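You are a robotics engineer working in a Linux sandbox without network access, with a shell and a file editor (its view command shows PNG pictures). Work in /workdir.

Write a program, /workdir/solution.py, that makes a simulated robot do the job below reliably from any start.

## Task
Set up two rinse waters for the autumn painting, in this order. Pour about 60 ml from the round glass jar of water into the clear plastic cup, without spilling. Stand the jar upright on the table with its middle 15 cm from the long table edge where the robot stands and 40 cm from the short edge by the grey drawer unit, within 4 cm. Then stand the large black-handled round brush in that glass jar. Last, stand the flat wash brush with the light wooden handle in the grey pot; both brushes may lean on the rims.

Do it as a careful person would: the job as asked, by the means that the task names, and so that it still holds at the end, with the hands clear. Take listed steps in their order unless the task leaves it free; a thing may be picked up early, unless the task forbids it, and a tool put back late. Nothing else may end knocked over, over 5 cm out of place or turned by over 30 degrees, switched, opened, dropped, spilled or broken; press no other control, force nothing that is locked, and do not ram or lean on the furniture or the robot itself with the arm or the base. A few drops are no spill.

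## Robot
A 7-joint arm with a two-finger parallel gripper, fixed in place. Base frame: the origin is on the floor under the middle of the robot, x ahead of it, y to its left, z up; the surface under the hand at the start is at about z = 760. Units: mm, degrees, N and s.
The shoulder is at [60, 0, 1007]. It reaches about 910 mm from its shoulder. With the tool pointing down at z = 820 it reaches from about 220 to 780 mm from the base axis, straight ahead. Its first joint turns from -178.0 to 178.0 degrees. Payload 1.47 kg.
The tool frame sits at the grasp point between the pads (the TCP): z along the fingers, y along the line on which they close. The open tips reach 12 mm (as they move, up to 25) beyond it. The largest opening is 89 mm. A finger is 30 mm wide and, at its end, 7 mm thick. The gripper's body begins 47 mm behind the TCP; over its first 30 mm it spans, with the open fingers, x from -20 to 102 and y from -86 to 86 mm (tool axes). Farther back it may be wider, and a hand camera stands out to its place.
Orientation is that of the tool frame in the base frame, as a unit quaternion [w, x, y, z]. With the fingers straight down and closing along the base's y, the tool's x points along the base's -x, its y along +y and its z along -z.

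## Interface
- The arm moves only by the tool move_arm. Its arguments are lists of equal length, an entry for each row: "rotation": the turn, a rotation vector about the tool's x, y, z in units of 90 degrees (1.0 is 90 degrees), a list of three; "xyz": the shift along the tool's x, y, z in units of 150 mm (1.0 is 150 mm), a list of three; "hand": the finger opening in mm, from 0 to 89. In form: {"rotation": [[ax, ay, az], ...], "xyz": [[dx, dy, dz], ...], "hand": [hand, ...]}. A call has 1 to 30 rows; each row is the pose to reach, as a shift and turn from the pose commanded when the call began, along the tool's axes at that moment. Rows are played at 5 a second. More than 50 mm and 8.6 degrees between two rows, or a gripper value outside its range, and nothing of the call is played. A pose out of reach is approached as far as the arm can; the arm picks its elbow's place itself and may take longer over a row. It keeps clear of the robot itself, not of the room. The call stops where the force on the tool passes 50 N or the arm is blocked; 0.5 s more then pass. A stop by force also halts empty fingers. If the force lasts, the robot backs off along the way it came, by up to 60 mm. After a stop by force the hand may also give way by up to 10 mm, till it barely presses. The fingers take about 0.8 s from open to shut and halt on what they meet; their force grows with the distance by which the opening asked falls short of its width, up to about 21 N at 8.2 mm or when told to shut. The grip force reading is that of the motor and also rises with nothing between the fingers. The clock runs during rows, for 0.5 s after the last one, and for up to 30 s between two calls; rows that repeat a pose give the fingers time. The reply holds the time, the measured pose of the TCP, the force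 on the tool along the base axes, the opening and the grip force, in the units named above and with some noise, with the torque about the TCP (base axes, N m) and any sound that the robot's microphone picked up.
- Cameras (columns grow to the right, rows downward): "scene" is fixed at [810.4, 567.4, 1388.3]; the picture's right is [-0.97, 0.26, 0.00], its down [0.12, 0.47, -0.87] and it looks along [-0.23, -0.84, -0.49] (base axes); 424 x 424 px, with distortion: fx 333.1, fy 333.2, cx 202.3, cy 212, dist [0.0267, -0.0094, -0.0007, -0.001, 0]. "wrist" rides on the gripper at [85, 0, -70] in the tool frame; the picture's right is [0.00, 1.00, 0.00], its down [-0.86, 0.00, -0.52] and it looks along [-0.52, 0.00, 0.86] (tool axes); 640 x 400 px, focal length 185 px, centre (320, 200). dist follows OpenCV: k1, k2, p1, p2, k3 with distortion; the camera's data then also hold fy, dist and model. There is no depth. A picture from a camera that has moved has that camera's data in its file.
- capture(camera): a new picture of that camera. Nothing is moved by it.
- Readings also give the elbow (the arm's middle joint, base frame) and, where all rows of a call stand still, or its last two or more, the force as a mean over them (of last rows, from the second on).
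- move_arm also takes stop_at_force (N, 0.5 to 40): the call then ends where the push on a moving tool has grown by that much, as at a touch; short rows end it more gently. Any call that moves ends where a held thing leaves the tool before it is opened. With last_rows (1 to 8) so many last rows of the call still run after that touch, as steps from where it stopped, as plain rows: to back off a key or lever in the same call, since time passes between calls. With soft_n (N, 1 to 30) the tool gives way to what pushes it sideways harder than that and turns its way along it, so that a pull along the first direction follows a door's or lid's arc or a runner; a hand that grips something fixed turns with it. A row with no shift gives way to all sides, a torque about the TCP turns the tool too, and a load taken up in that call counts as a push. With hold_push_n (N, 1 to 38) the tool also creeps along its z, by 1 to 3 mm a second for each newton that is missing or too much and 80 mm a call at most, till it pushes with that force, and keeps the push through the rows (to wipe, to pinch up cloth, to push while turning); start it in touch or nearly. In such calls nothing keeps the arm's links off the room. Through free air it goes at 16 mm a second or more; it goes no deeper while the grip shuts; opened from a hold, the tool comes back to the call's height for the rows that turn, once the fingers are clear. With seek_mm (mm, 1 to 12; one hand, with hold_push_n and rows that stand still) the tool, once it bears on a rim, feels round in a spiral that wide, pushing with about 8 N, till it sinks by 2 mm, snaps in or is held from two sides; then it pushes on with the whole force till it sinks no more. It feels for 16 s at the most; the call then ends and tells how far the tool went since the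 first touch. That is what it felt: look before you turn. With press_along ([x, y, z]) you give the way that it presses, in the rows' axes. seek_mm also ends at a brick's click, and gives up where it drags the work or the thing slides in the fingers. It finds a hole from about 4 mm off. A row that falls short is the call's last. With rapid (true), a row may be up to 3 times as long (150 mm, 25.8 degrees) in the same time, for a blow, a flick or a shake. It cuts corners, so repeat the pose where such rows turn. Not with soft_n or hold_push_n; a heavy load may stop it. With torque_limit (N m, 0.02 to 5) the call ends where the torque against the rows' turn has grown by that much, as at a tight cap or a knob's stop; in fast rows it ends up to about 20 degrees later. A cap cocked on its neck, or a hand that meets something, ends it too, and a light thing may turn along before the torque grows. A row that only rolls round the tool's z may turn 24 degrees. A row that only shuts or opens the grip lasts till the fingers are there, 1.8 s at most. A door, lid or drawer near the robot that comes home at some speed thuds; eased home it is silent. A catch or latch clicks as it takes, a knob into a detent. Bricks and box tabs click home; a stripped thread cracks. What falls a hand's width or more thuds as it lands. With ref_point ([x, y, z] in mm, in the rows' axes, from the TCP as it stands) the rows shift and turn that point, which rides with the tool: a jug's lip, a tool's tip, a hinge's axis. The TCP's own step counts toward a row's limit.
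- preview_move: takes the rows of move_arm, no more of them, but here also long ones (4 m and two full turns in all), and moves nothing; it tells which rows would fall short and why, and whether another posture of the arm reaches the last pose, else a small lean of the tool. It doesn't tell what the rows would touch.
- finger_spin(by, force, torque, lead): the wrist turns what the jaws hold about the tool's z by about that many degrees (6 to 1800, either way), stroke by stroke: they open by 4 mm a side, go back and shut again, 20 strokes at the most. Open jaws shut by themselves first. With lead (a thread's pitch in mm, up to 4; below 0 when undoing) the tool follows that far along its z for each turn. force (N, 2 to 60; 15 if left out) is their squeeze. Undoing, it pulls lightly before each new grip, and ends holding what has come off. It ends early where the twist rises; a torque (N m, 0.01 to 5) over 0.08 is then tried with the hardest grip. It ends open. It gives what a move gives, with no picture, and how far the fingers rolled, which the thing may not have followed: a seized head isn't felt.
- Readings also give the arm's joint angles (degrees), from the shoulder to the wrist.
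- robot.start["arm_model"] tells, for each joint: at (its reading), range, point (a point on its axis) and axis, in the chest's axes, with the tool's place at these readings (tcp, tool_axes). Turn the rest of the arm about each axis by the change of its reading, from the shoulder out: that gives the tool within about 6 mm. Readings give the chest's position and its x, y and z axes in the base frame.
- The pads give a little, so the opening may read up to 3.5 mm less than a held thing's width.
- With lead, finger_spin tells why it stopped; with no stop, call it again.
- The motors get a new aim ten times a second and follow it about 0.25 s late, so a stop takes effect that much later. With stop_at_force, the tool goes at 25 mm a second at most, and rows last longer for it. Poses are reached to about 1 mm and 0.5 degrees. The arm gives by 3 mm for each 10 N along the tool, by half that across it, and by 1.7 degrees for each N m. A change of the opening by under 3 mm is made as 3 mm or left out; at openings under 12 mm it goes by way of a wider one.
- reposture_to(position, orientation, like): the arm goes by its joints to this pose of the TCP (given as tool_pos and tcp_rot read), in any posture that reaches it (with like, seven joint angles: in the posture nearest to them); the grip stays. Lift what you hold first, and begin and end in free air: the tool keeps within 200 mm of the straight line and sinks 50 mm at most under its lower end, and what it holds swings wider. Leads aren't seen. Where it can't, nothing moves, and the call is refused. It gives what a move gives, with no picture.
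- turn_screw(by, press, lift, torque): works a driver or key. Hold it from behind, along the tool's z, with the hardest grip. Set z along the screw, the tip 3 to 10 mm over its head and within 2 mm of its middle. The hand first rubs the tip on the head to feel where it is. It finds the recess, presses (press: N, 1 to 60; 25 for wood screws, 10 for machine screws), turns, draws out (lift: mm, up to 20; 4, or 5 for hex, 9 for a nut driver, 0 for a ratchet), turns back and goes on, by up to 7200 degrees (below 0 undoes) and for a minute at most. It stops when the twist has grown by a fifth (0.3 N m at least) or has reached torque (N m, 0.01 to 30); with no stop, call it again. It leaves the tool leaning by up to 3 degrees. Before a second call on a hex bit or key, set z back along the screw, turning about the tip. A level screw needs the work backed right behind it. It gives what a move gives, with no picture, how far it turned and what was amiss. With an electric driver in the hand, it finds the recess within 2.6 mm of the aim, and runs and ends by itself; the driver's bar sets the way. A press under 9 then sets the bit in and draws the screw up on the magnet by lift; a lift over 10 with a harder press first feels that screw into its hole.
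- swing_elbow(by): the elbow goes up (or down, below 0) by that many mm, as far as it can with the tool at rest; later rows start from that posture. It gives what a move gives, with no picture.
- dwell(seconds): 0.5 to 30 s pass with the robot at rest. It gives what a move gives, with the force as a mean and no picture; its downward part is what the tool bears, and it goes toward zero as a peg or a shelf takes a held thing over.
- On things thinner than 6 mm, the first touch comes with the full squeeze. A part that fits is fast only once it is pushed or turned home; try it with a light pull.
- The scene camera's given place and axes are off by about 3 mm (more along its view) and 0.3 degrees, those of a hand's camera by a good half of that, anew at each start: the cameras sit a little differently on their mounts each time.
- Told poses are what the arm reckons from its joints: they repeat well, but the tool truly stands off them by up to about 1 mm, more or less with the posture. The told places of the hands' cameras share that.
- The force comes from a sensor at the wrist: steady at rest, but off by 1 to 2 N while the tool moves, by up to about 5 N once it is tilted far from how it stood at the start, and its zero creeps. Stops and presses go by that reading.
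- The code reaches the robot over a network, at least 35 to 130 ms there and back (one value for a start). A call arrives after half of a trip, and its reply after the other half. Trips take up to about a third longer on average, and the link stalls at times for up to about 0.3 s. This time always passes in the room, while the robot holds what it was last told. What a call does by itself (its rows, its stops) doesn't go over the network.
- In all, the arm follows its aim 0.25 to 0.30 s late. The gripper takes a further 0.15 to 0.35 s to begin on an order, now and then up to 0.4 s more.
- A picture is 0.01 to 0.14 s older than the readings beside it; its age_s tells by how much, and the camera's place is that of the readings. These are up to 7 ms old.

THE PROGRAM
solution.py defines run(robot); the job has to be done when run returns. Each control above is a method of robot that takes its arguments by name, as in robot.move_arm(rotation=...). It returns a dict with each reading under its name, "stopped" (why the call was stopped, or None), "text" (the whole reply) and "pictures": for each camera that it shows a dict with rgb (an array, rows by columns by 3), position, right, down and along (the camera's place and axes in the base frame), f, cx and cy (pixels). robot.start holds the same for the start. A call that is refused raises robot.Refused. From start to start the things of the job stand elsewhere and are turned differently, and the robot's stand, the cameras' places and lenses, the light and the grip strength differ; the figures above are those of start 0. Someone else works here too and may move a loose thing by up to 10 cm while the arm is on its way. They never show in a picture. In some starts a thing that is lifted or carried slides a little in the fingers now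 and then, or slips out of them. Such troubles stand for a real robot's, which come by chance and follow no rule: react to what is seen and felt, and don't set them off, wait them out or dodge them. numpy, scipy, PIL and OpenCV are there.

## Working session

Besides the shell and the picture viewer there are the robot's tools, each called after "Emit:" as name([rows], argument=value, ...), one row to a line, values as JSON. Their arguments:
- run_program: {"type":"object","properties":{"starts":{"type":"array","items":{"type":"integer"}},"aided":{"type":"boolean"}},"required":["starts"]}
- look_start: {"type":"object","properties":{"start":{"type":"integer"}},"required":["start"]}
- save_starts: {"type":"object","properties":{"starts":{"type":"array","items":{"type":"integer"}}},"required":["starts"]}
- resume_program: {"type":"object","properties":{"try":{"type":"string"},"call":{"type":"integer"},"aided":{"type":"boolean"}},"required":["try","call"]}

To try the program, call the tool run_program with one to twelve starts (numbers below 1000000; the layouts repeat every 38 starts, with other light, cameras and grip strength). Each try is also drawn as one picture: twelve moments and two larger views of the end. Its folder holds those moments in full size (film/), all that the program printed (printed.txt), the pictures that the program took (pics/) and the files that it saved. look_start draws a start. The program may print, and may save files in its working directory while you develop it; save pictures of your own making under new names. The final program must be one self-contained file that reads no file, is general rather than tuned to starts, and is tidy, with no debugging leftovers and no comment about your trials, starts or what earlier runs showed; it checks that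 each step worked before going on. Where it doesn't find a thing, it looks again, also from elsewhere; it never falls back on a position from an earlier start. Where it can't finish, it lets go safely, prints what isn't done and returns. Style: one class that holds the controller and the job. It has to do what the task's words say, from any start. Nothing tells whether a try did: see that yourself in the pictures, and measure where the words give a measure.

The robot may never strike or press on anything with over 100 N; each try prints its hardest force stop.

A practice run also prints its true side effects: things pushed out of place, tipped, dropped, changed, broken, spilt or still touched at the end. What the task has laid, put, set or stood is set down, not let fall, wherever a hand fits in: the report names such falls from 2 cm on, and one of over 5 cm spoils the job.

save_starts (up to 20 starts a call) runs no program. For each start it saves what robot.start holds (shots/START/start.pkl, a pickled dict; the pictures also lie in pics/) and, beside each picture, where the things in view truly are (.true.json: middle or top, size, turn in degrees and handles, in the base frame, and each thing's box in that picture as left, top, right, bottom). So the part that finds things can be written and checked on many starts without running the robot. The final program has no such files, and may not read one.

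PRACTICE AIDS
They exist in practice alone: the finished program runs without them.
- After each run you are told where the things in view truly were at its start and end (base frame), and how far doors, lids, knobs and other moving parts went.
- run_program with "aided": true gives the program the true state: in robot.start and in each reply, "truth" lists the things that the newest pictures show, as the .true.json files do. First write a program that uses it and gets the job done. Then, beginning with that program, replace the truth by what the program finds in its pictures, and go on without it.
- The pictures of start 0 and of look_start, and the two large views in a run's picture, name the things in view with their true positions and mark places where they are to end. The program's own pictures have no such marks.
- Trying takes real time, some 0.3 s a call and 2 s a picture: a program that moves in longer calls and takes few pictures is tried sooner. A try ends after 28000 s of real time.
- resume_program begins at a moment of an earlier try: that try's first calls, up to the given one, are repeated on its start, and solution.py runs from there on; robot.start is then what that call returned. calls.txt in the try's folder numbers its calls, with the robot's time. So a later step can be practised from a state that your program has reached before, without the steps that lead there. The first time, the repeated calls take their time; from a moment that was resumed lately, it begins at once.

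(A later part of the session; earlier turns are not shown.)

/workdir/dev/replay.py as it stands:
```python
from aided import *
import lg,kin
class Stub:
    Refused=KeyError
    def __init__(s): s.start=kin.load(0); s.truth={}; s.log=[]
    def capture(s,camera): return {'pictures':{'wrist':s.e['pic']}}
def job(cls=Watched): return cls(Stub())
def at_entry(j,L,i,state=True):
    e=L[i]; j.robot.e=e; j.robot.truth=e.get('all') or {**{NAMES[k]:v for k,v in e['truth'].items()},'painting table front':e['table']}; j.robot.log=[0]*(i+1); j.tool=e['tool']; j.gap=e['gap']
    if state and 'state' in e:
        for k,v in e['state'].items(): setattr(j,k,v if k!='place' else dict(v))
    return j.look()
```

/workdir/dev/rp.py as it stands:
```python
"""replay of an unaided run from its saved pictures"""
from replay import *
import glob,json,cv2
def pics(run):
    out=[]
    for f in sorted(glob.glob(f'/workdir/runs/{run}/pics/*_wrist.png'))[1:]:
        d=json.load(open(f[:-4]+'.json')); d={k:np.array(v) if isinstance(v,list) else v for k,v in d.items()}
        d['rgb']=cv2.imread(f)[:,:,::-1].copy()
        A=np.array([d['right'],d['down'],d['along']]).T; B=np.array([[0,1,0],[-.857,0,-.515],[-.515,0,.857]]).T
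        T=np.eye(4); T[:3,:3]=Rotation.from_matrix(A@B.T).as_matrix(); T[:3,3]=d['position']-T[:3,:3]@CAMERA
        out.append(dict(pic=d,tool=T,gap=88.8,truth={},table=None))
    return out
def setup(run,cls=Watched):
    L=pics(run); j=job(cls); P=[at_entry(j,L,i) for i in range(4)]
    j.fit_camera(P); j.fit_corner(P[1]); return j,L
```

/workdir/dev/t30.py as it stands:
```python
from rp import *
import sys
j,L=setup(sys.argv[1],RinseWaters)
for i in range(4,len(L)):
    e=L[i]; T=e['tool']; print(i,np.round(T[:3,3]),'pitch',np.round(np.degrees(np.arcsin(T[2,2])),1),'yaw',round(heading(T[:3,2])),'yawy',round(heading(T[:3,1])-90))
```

Emit:
run_program(starts=[440029,453733,467434,481153,494873,508582,522288,535997,549719,563410,577137,590832])

```text
start 440029: the program ran to its end; ended at 249 s after 124 calls; force stops 0; side effects: none; picture: runs/032_start440029/film.png
truly, at the start (base frame, mm): glass water jar middle [785.0, -19.0, 808.0], turned 37.0 degrees; clear plastic cup middle [337.0, 218.0, 808.0], turned 9.0 degrees; painting table front top [325.0, 380.0, 760.0], turned -90.0 degrees; large round brush middle [517.0, 225.0, 766.0], turned 82.0 degrees; flat wash brush middle [532.0, -499.0, 766.0], turned -179.0 degrees; grey brush pot middle [289.0, -404.0, 820.0], turned -101.0 degrees; colour swatch panel middle [520.0, -140.0, 762.0], turned -93.0 degrees; rigger brush middle [490.0, -350.0, 763.0], turned 88.0 degrees; water spray bottle trigger middle [709.0, -401.0, 940.0], turned to -0.0 degrees (shut 0.0, open 20.0); fine round brush middle [535.0, -350.0, 763.0], turned 93.0 degrees
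truly, at the end (base frame, mm): glass water jar middle [340.0, -109.0, 808.0], turned 125.0 degrees; clear plastic cup middle [337.0, 218.0, 808.0], turned 9.0 degrees; painting table front top [325.0, 380.0, 760.0], turned -90.0 degrees; large round brush middle [324.0, -136.0, 866.0], turned 60.0 degrees; flat wash brush middle [271.0, -413.0, 854.0], turned -150.0 degrees; grey brush pot middle [289.0, -404.0, 820.0], turned -101.0 degrees
truly, parts that move: water spray bottle trigger turns from 0 (shut) to 20 (open) degrees: -0 at the start, -0 to -0 on the way, -0 at the end; dial turns from 0 (shut) to 355 (open) degrees: 0 at the start, 0 to 0 on the way, 0 at the end; easel frame turns from 33 (shut) to 60 (open) degrees: 33.2 at the start, 33.2 to 33.2 on the way, 33.2 at the end; easel top clamp slides from 0 (shut) to 85 (open) mm: -0 at the start, -0 to -0 on the way, -0 at the end; top studio unit drawer slides from 0 (shut) to 475 (open) mm: 0 at the start, 0 to 0 on the way, 0 at the end
Setback: the round brush is not where it was
Done, with about 60 ml in the cup.

start 453733: the program ran to its end; ended at 243 s after 126 calls; force stops 0; side effects: none; picture: runs/032_start453733/film.png
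truly, at the start (base frame, mm): glass water jar middle [940.0, -112.0, 808.0], turned 38.0 degrees; clear plastic cup middle [389.0, -190.0, 808.0], turned -2.0 degrees; painting table front top [325.0, 180.0, 760.0], turned -90.0 degrees; large round brush middle [517.0, 25.0, 766.0], turned 82.0 degrees; flat wash brush middle [447.0, -696.0, 766.0], turned -1.0 degrees; grey brush pot middle [242.0, -613.0, 820.0], turned -80.0 degrees; colour swatch panel middle [520.0, -340.0, 762.0], turned -93.0 degrees
truly, at the end (base frame, mm): glass water jar middle [340.0, -311.0, 808.0], turned 93.0 degrees; clear plastic cup middle [389.0, -190.0, 808.0], turned -2.0 degrees; painting table front top [325.0, 180.0, 760.0], turned -90.0 degrees; large round brush middle [312.0, -326.0, 866.0], turned 30.0 degrees; flat wash brush middle [229.0, -638.0, 861.0], turned 60.0 degrees; grey brush pot middle [242.0, -613.0, 820.0], turned -80.0 degrees
truly, parts that move: easel top clamp slides from 0 (shut) to 85 (open) mm: -0 at the start, -0 to -0 on the way, -0 at the end; easel frame turns from 33 (shut) to 60 (open) degrees: 33.2 at the start, 33.2 to 33.2 on the way, 33.2 at the end; water spray bottle trigger turns from 0 (shut) to 20 (open) degrees: -0 at the start, -0 to -0 on the way, -0 at the end
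Setback: the flat brush left the fingers
Done, with about 61 ml in the cup.

start 467434: the program ran to its end; ended at 239 s after 113 calls; force stops 0; side effects: none; picture: runs/032_start467434/film.png
truly, at the start (base frame, mm): glass water jar middle [935.0, 84.0, 808.0], turned 120.0 degrees; clear plastic cup middle [235.0, 218.0, 808.0], turned -24.0 degrees; painting table front top [325.0, 580.0, 760.0], turned -90.0 degrees; large round brush middle [517.0, 425.0, 766.0], turned 82.0 degrees; flat wash brush middle [577.0, -139.0, 766.0], turned -86.0 degrees; grey brush pot middle [408.0, -142.0, 820.0], turned -90.0 degrees; rigger brush middle [490.0, -150.0, 763.0], turned 88.0 degrees; water spray bottle trigger middle [709.0, -201.0, 940.0], turned to -0.0 degrees (shut 0.0, open 20.0); fine round brush middle [535.0, -150.0, 763.0], turned 93.0 degrees
truly, at the end (base frame, mm): glass water jar middle [340.0, 90.0, 808.0], turned -141.0 degrees; clear plastic cup middle [235.0, 218.0, 808.0], turned -24.0 degrees; painting table front top [325.0, 580.0, 760.0], turned -90.0 degrees; large round brush middle [331.0, 60.0, 866.0], turned 76.0 degrees; flat wash brush middle [397.0, -162.0, 854.0], turned -119.0 degrees; grey brush pot middle [408.0, -145.0, 820.0], turned -92.0 degrees; rigger brush middle [490.0, -150.0, 763.0], turned 88.0 degrees; water spray bottle trigger middle [709.0, -201.0, 940.0], turned to -0.0 degrees (shut 0.0, open 20.0); fine round brush middle [535.0, -150.0, 763.0], turned 93.0 degrees; water spray bottle middle [720.0, -230.0, 872.0], turned -70.0 degrees
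truly, parts that move: water spray bottle trigger turns from 0 (shut) to 20 (open) degrees: -0 at the start, -0 to -0 on the way, -0 at the end; easel frame turns from 33 (shut) to 60 (open) degrees: 33.2 at the start, 33.2 to 33.2 on the way, 33.2 at the end; easel prop turns from 0 (shut) to -30 (open) degrees: 0.2 at the start, 0.2 to 0.2 on the way, 0.2 at the end; easel top clamp slides from 0 (shut) to 85 (open) mm: -0 at the start, -0 to -0 on the way, -0 at the end; dial turns from 0 (shut) to 355 (open) degrees: 0 at the start, 0 to 0 on the way, 0 at the end
Done, with about 59 ml in the cup.

start 481153: the program ran to its end; ended at 242 s after 117 calls; force stops 0; side effects: none; picture: runs/032_start481153/film.png
truly, at the start (base frame, mm): glass water jar middle [948.0, 25.0, 808.0], turned 177.0 degrees; clear plastic cup middle [409.0, 218.0, 808.0], turned 119.0 degrees; painting table front top [325.0, 380.0, 760.0], turned -90.0 degrees; large round brush middle [517.0, 225.0, 766.0], turned 82.0 degrees; flat wash brush middle [609.0, -371.0, 766.0], turned 93.0 degrees; grey brush pot middle [350.0, -268.0, 820.0], turned 27.0 degrees; rigger brush middle [490.0, -350.0, 763.0], turned 88.0 degrees; fine round brush middle [535.0, -350.0, 763.0], turned 93.0 degrees; water spray bottle trigger middle [709.0, -401.0, 940.0], turned to -0.0 degrees (shut 0.0, open 20.0); colour swatch panel middle [520.0, -140.0, 762.0], turned -93.0 degrees
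truly, at the end (base frame, mm): glass water jar middle [340.0, -111.0, 808.0], turned 48.0 degrees; clear plastic cup middle [409.0, 218.0, 808.0], turned 119.0 degrees; painting table front top [325.0, 380.0, 760.0], turned -90.0 degrees; large round brush middle [324.0, -138.0, 866.0], turned 60.0 degrees; flat wash brush middle [355.0, -248.0, 854.0], turned 77.0 degrees; grey brush pot middle [350.0, -268.0, 820.0], turned 27.0 degrees; rigger brush middle [490.0, -350.0, 763.0], turned 88.0 degrees; fine round brush middle [535.0, -350.0, 763.0], turned 93.0 degrees
truly, parts that move: water spray bottle trigger turns from 0 (shut) to 20 (open) degrees: -0 at the start, -0 to -0 on the way, -0 at the end; easel frame turns from 33 (shut) to 60 (open) degrees: 33.2 at the start, 33.2 to 33.2 on the way, 33.2 at the end; dial turns from 0 (shut) to 355 (open) degrees: 0 at the start, 0 to 0 on the way, 0 at the end
Setback: the flat brush is not where it was
Done, with about 59 ml in the cup.

start 494873: the program ran to its end; ended at 228 s after 108 calls; force stops 0; side effects: none; picture: runs/032_start494873/film.png
truly, at the start (base frame, mm): glass water jar middle [906.0, 33.0, 808.0], turned 96.0 degrees; clear plastic cup middle [341.0, 81.0, 808.0], turned 61.0 degrees; painting table front top [325.0, 130.0, 760.0], turned -90.0 degrees; large round brush middle [517.0, -25.0, 766.0], turned 82.0 degrees; flat wash brush middle [580.0, -600.0, 766.0], turned 86.0 degrees; grey brush pot middle [340.0, -512.0, 820.0], turned 115.0 degrees
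truly, at the end (base frame, mm): glass water jar middle [340.0, -360.0, 808.0], turned 60.0 degrees; clear plastic cup middle [341.0, 81.0, 808.0], turned 61.0 degrees; painting table front top [325.0, 130.0, 760.0], turned -90.0 degrees; large round brush middle [313.0, -377.0, 865.0], turned 30.0 degrees; flat wash brush middle [357.0, -502.0, 854.0], turned 30.0 degrees; grey brush pot middle [340.0, -512.0, 820.0], turned 115.0 degrees; rigger brush middle [490.0, -600.0, 763.0], turned 88.0 degrees
truly, parts that move: easel top clamp slides from 0 (shut) to 85 (open) mm: -0 at the start, -0 to -0 on the way, -0 at the end; easel frame turns from 33 (shut) to 60 (open) degrees: 33.2 at the start, 33.2 to 33.2 on the way, 33.2 at the end; easel prop turns from 0 (shut) to -30 (open) degrees: 0.2 at the start, 0.2 to 0.2 on the way, 0.2 at the end; water spray bottle trigger turns from 0 (shut) to 20 (open) degrees: -0 at the start, -0 to -0 on the way, -0 at the end; dial turns from 0 (shut) to 355 (open) degrees: 0 at the start, 0 to 0 on the way, 0 at the end
Done, with about 62 ml in the cup.

start 508582: the program ran to its end; ended at 220 s after 106 calls; force stops 0; side effects: none; picture: runs/032_start508582/film.png
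truly, at the start (base frame, mm): glass water jar middle [946.0, 29.0, 808.0], turned 159.0 degrees; clear plastic cup middle [330.0, 44.0, 808.0], turned 61.0 degrees; painting table front top [325.0, 380.0, 760.0], turned -90.0 degrees; large round brush middle [517.0, 225.0, 766.0], turned 82.0 degrees; flat wash brush middle [580.0, -350.0, 766.0], turned 86.0 degrees; grey brush pot middle [267.0, -281.0, 820.0], turned -16.0 degrees; water spray bottle trigger middle [710.0, -401.0, 940.0], turned to -0.0 degrees (shut 0.0, open 20.0); rigger brush middle [490.0, -350.0, 763.0], turned 88.0 degrees
truly, at the end (base frame, mm): glass water jar middle [340.0, -109.0, 808.0], turned -77.0 degrees; clear plastic cup middle [330.0, 44.0, 808.0], turned 62.0 degrees; painting table front top [325.0, 380.0, 760.0], turned -90.0 degrees; large round brush middle [322.0, -135.0, 866.0], turned 59.0 degrees; flat wash brush middle [246.0, -283.0, 854.0], turned -165.0 degrees; grey brush pot middle [267.0, -281.0, 820.0], turned -16.0 degrees
truly, parts that move: water spray bottle trigger turns from 0 (shut) to 20 (open) degrees: -0 at the start, -0 to -0 on the way, -0 at the end; easel frame turns from 33 (shut) to 60 (open) degrees: 33.2 at the start, 33.2 to 33.2 on the way, 33.2 at the end; easel top clamp slides from 0 (shut) to 85 (open) mm: -0 at the start, -0 to -0 on the way, -0 at the end; dial turns from 0 (shut) to 355 (open) degrees: 0 at the start, 0 to 0 on the way, 0 at the end
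Done, with about 59 ml in the cup.

start 522288: the program ran to its end; ended at 275 s after 125 calls; force stops 0; side effects: none; picture: runs/032_start522288/film.png
truly, at the start (base frame, mm): glass water jar middle [930.0, 24.0, 808.0], turned 40.0 degrees; clear plastic cup middle [354.0, 230.0, 808.0], turned 61.0 degrees; painting table front top [325.0, 380.0, 760.0], turned -90.0 degrees; large round brush middle [517.0, 225.0, 766.0], turned 82.0 degrees; flat wash brush middle [599.0, -374.0, 766.0], turned -78.0 degrees; grey brush pot middle [253.0, -310.0, 820.0], turned 122.0 degrees; autumn painting middle [648.0, 497.0, 898.0], turned -90.0 degrees; easel frame middle [654.0, 484.0, 887.0], turned to 33.2 degrees (shut 33.0, open 60.0)
truly, at the end (base frame, mm): glass water jar middle [339.0, -107.0, 808.0], turned 146.0 degrees; clear plastic cup middle [354.0, 230.0, 808.0], turned 61.0 degrees; painting table front top [325.0, 380.0, 760.0], turned -90.0 degrees; large round brush middle [323.0, -134.0, 866.0], turned 61.0 degrees; flat wash brush middle [234.0, -317.0, 854.0], turned -164.0 degrees; grey brush pot middle [253.0, -310.0, 820.0], turned 122.0 degrees
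truly, parts that move: easel frame turns from 33 (shut) to 60 (open) degrees: 33.2 at the start, 33.2 to 33.2 on the way, 33.2 at the end; water spray bottle trigger turns from 0 (shut) to 20 (open) degrees: -0 at the start, -0 to -0 on the way, -0 at the end; dial turns from 0 (shut) to 355 (open) degrees: 0 at the start, 0 to 0 on the way, 0 at the end; easel top clamp slides from 0 (shut) to 85 (open) mm: -0 at the start, -0 to -0 on the way, -0 at the end; easel prop turns from 0 (shut) to -30 (open) degrees: 0.2 at the start, 0.2 to 0.2 on the way, 0.2 at the end
Setback: the jar left the fingers
Done, with about 60 ml in the cup.

start 535997: the program ran to its end; ended at 214 s after 107 calls; force stops 0; side effects: none; picture: runs/032_start535997/film.png
truly, at the start (base frame, mm): glass water jar middle [777.0, 65.0, 808.0], turned -116.0 degrees; clear plastic cup middle [330.0, 197.0, 808.0], turned -44.0 degrees; painting table front top [375.0, 430.0, 760.0], turned -90.0 degrees; large round brush middle [567.0, 275.0, 766.0], turned 82.0 degrees; flat wash brush middle [631.0, -363.0, 766.0], turned -87.0 degrees; grey brush pot middle [458.0, -196.0, 820.0], turned -84.0 degrees; water spray bottle trigger middle [759.0, -351.0, 940.0], turned to -0.0 degrees (shut 0.0, open 20.0); colour swatch panel middle [570.0, -90.0, 762.0], turned -93.0 degrees; rigger brush middle [540.0, -300.0, 763.0], turned 88.0 degrees; fine round brush middle [585.0, -300.0, 763.0], turned 93.0 degrees
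truly, at the end (base frame, mm): glass water jar middle [391.0, -58.0, 808.0], turned -81.0 degrees; clear plastic cup middle [330.0, 197.0, 808.0], turned -44.0 degrees; painting table front top [375.0, 430.0, 760.0], turned -90.0 degrees; large round brush middle [383.0, -89.0, 865.0], turned 75.0 degrees; flat wash brush middle [466.0, -174.0, 856.0], turned -104.0 degrees; grey brush pot middle [458.0, -196.0, 820.0], turned -84.0 degrees; rigger brush middle [540.0, -300.0, 763.0], turned 88.0 degrees; colour swatch panel middle [570.0, -90.0, 762.0], turned -93.0 degrees; fine round brush middle [585.0, -300.0, 763.0], turned 93.0 degrees
truly, parts that move: water spray bottle trigger turns from 0 (shut) to 20 (open) degrees: -0 at the start, -0 to -0 on the way, -0 at the end; easel frame turns from 33 (shut) to 60 (open) degrees: 33.2 at the start, 33.2 to 33.2 on the way, 33.2 at the end; dial turns from 0 (shut) to 355 (open) degrees: 0 at the start, 0 to 0 on the way, 0 at the end
Done, with about 58 ml in the cup.

start 549719: the program ran to its end; ended at 226 s after 105 calls; force stops 0; side effects: none; picture: runs/032_start549719/film.png
truly, at the start (base frame, mm): glass water jar middle [915.0, -173.0, 808.0], turned 130.0 degrees; clear plastic cup middle [295.0, 102.0, 808.0], turned -99.0 degrees; painting table front top [325.0, 230.0, 760.0], turned -90.0 degrees; large round brush middle [517.0, 75.0, 766.0], turned 82.0 degrees; flat wash brush middle [597.0, -476.0, 766.0], turned -89.0 degrees; grey brush pot middle [271.0, -529.0, 820.0], turned 37.0 degrees; colour swatch panel middle [520.0, -290.0, 762.0], turned -93.0 degrees
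truly, at the end (base frame, mm): glass water jar middle [342.0, -257.0, 808.0], turned -174.0 degrees; clear plastic cup middle [295.0, 102.0, 808.0], turned -99.0 degrees; painting table front top [325.0, 230.0, 760.0], turned -90.0 degrees; large round brush middle [320.0, -279.0, 866.0], turned 45.0 degrees; flat wash brush middle [291.0, -526.0, 854.0], turned -164.0 degrees; grey brush pot middle [271.0, -529.0, 820.0], turned 37.0 degrees
truly, parts that move: dial turns from 0 (shut) to 355 (open) degrees: 0 at the start, 0 to 0 on the way, 0 at the end; easel frame turns from 33 (shut) to 60 (open) degrees: 33.2 at the start, 33.2 to 33.2 on the way, 33.2 at the end; easel top clamp slides from 0 (shut) to 85 (open) mm: -0 at the start, -0 to -0 on the way, -0 at the end; easel prop turns from 0 (shut) to -30 (open) degrees: 0.2 at the start, 0.2 to 0.2 on the way, 0.2 at the end; water spray bottle trigger turns from 0 (shut) to 20 (open) degrees: -0 at the start, -0 to -0 on the way, -0 at the end
Done, with about 60 ml in the cup.

start 563410: the program ran to its end; ended at 229 s after 108 calls; force stops 0; side effects: none; picture: runs/032_start563410/film.png
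truly, at the start (base frame, mm): glass water jar middle [887.0, -157.0, 808.0], turned 130.0 degrees; clear plastic cup middle [341.0, 143.0, 808.0], turned 109.0 degrees; painting table front top [325.0, 230.0, 760.0], turned -90.0 degrees; large round brush middle [517.0, 75.0, 766.0], turned 82.0 degrees; flat wash brush middle [581.0, -538.0, 766.0], turned -81.0 degrees; grey brush pot middle [342.0, -580.0, 820.0], turned -105.0 degrees
truly, at the end (base frame, mm): glass water jar middle [341.0, -258.0, 808.0], turned -144.0 degrees; clear plastic cup middle [341.0, 143.0, 808.0], turned 109.0 degrees; painting table front top [325.0, 230.0, 760.0], turned -90.0 degrees; large round brush middle [317.0, -280.0, 866.0], turned 44.0 degrees; flat wash brush middle [371.0, -581.0, 861.0], turned -180.0 degrees; grey brush pot middle [342.0, -580.0, 820.0], turned -105.0 degrees; rigger brush middle [490.0, -500.0, 763.0], turned 88.0 degrees; fine round brush middle [535.0, -500.0, 763.0], turned 93.0 degrees
truly, parts that move: water spray bottle trigger turns from 0 (shut) to 20 (open) degrees: -0 at the start, -0 to -0 on the way, -0 at the end; easel frame turns from 33 (shut) to 60 (open) degrees: 33.2 at the start, 33.2 to 33.2 on the way, 33.2 at the end; easel top clamp slides from 0 (shut) to 85 (open) mm: -0 at the start, -0 to -0 on the way, -0 at the end; dial turns from 0 (shut) to 355 (open) degrees: 0 at the start, 0 to 0 on the way, 0 at the end
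Done, with about 60 ml in the cup.

start 577137: the program ran to its end; ended at 223 s after 108 calls; force stops 0; side effects: none; picture: runs/032_start577137/film.png
truly, at the start (base frame, mm): glass water jar middle [815.0, -125.0, 808.0], turned -46.0 degrees; clear plastic cup middle [230.0, 144.0, 808.0], turned 74.0 degrees; painting table front top [325.0, 280.0, 760.0], turned -90.0 degrees; large round brush middle [517.0, 125.0, 766.0], turned 82.0 degrees; flat wash brush middle [580.0, -450.0, 766.0], turned 86.0 degrees; grey brush pot middle [353.0, -340.0, 820.0], turned -4.0 degrees
truly, at the end (base frame, mm): glass water jar middle [342.0, -208.0, 808.0], turned -141.0 degrees; clear plastic cup middle [230.0, 144.0, 808.0], turned 74.0 degrees; painting table front top [325.0, 280.0, 760.0], turned -90.0 degrees; large round brush middle [315.0, -224.0, 866.0], turned 31.0 degrees; flat wash brush middle [367.0, -325.0, 854.0], turned 47.0 degrees; grey brush pot middle [353.0, -340.0, 820.0], turned -4.0 degrees; rigger brush middle [490.0, -450.0, 763.0], turned 88.0 degrees; colour swatch panel middle [520.0, -240.0, 762.0], turned -93.0 degrees
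truly, parts that move: water spray bottle trigger turns from 0 (shut) to 20 (open) degrees: -0 at the start, -0 to -0 on the way, -0 at the end; easel frame turns from 33 (shut) to 60 (open) degrees: 33.2 at the start, 33.2 to 33.2 on the way, 33.2 at the end; dial turns from 0 (shut) to 355 (open) degrees: 0 at the start, 0 to 0 on the way, 0 at the end
Done, with about 60 ml in the cup.

start 590832: the program ran to its end; ended at 237 s after 126 calls; force stops 0; side effects: none; picture: runs/032_start590832/film.png
truly, at the start (base frame, mm): glass water jar middle [893.0, -27.0, 808.0], turned -162.0 degrees; clear plastic cup middle [414.0, 295.0, 808.0], turned -34.0 degrees; painting table front top [325.0, 380.0, 760.0], turned -90.0 degrees; large round brush middle [517.0, 225.0, 766.0], turned 82.0 degrees; flat wash brush middle [580.0, -350.0, 766.0], turned 86.0 degrees; grey brush pot middle [317.0, -384.0, 820.0], turned 169.0 degrees; water spray bottle trigger middle [709.0, -401.0, 940.0], turned to -0.0 degrees (shut 0.0, open 20.0); colour swatch panel middle [520.0, -140.0, 762.0], turned -93.0 degrees
truly, at the end (base frame, mm): glass water jar middle [341.0, -108.0, 808.0], turned 83.0 degrees; clear plastic cup middle [414.0, 295.0, 808.0], turned -34.0 degrees; painting table front top [325.0, 380.0, 760.0], turned -90.0 degrees; large round brush middle [318.0, -129.0, 866.0], turned 46.0 degrees; flat wash brush middle [298.0, -389.0, 854.0], turned -165.0 degrees; grey brush pot middle [317.0, -384.0, 820.0], turned 169.0 degrees; rigger brush middle [490.0, -350.0, 763.0], turned 88.0 degrees
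truly, parts that move: water spray bottle trigger turns from 0 (shut) to 20 (open) degrees: -0 at the start, -0 to -0 on the way, -0 at the end; easel frame turns from 33 (shut) to 60 (open) degrees: 33.2 at the start, 33.2 to 33.2 on the way, 33.2 at the end; easel prop turns from 0 (shut) to -30 (open) degrees: 0.2 at the start, 0.2 to 0.2 on the way, 0.2 at the end; easel top clamp slides from 0 (shut) to 85 (open) mm: -0 at the start, -0 to -0 on the way, -0 at the end; dial turns from 0 (shut) to 355 (open) degrees: 0 at the start, 0 to 0 on the way, 0 at the end
Setback: the flat brush left the fingers
Done, with about 56 ml in the cup.
```

```bash
cd /workdir/dev; sed -i 's/j.fit_corner(P\[1\])/j.fit_corner(P)/' rp.py; python3 t34.py 032 "{440029:(337,218),453733:(389,-190),467434:(235,218),481153:(409,218),494873:(341,81),508582:(330,44),522288:(354,230),535997:(330,197),549719:(295,102),563410:(341,143),577137:(230,144),590832:(414,295)}"; python3 t30.py 032_start522288 | head -20
```

```text
032_start440029 [(11, None), (12, None), (13, 51), (14, 60)]
032_start453733 [(11, None), (12, None), (13, 48), (14, 62)]
032_start467434 [(11, None), (12, None), (13, 51), (14, 60)]
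032_start481153 [(10, None), (11, None), (12, 44), (13, 61)]
032_start494873 [(10, None), (11, None), (12, 42), (13, 62)]
032_start508582 [(10, None), (11, None), (12, 45), (13, 60)]
032_start522288 [(15, None), (16, None), (17, 46), (18, 61)]
032_start535997 [(11, None), (12, None), (13, 44), (14, 59)]
032_start549719 [(10, None), (12, 43), (13, 61)]
032_start563410 [(11, None), (12, None), (13, 48), (14, 61)]
032_start577137 [(10, None), (11, None), (12, 44), (13, 61)]
032_start590832 [(11, None), (12, None), (13, 55)]
4 [ 630.   48. 1060.] pitch -49.5 yaw 0 yawy -180
5 [818.  -1. 911.] pitch -28.2 yaw 10 yawy -170
6 [871.  10. 871.] pitch -28.4 yaw 10 yawy -170
7 [922.  20. 840.] pitch -28.1 yaw 11 yawy -169
8 [924.  20. 818.] pitch -28.4 yaw 10 yawy -170
9 [ 709.   19. 1062.] pitch -49.3 yaw 0 yawy -180
10 [819. -61. 912.] pitch -28.2 yaw 10 yawy -170
11 [873.   8. 870.] pitch -28.2 yaw 10 yawy -170
12 [922.  19. 841.] pitch -28.5 yaw 10 yawy -170
13 [924.  20. 818.] pitch -28.1 yaw 10 yawy -170
14 [390. 190. 953.] pitch -28.1 yaw 135 yawy -45
15 [399. 180. 965.] pitch -77.9 yaw 135 yawy -45
16 [399. 183. 914.] pitch -77.9 yaw 135 yawy -45
17 [400. 182. 914.] pitch -77.9 yaw 135 yawy -45
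18 [399. 181. 914.] pitch -78.0 yaw 135 yawy -45
19 [ 339. -115.  958.] pitch -28.0 yaw 120 yawy -60
20 [ 370. -168.  993.] pitch -28.1 yaw 120 yawy -60
21 [ 388.  236. 1028.] pitch -67.0 yaw -25 yawy -205
22 [505. 169. 911.] pitch -89.7 yaw -158 yawy -99
23 [509. 173. 816.] pitch -89.8 yaw 156 yawy -98
```

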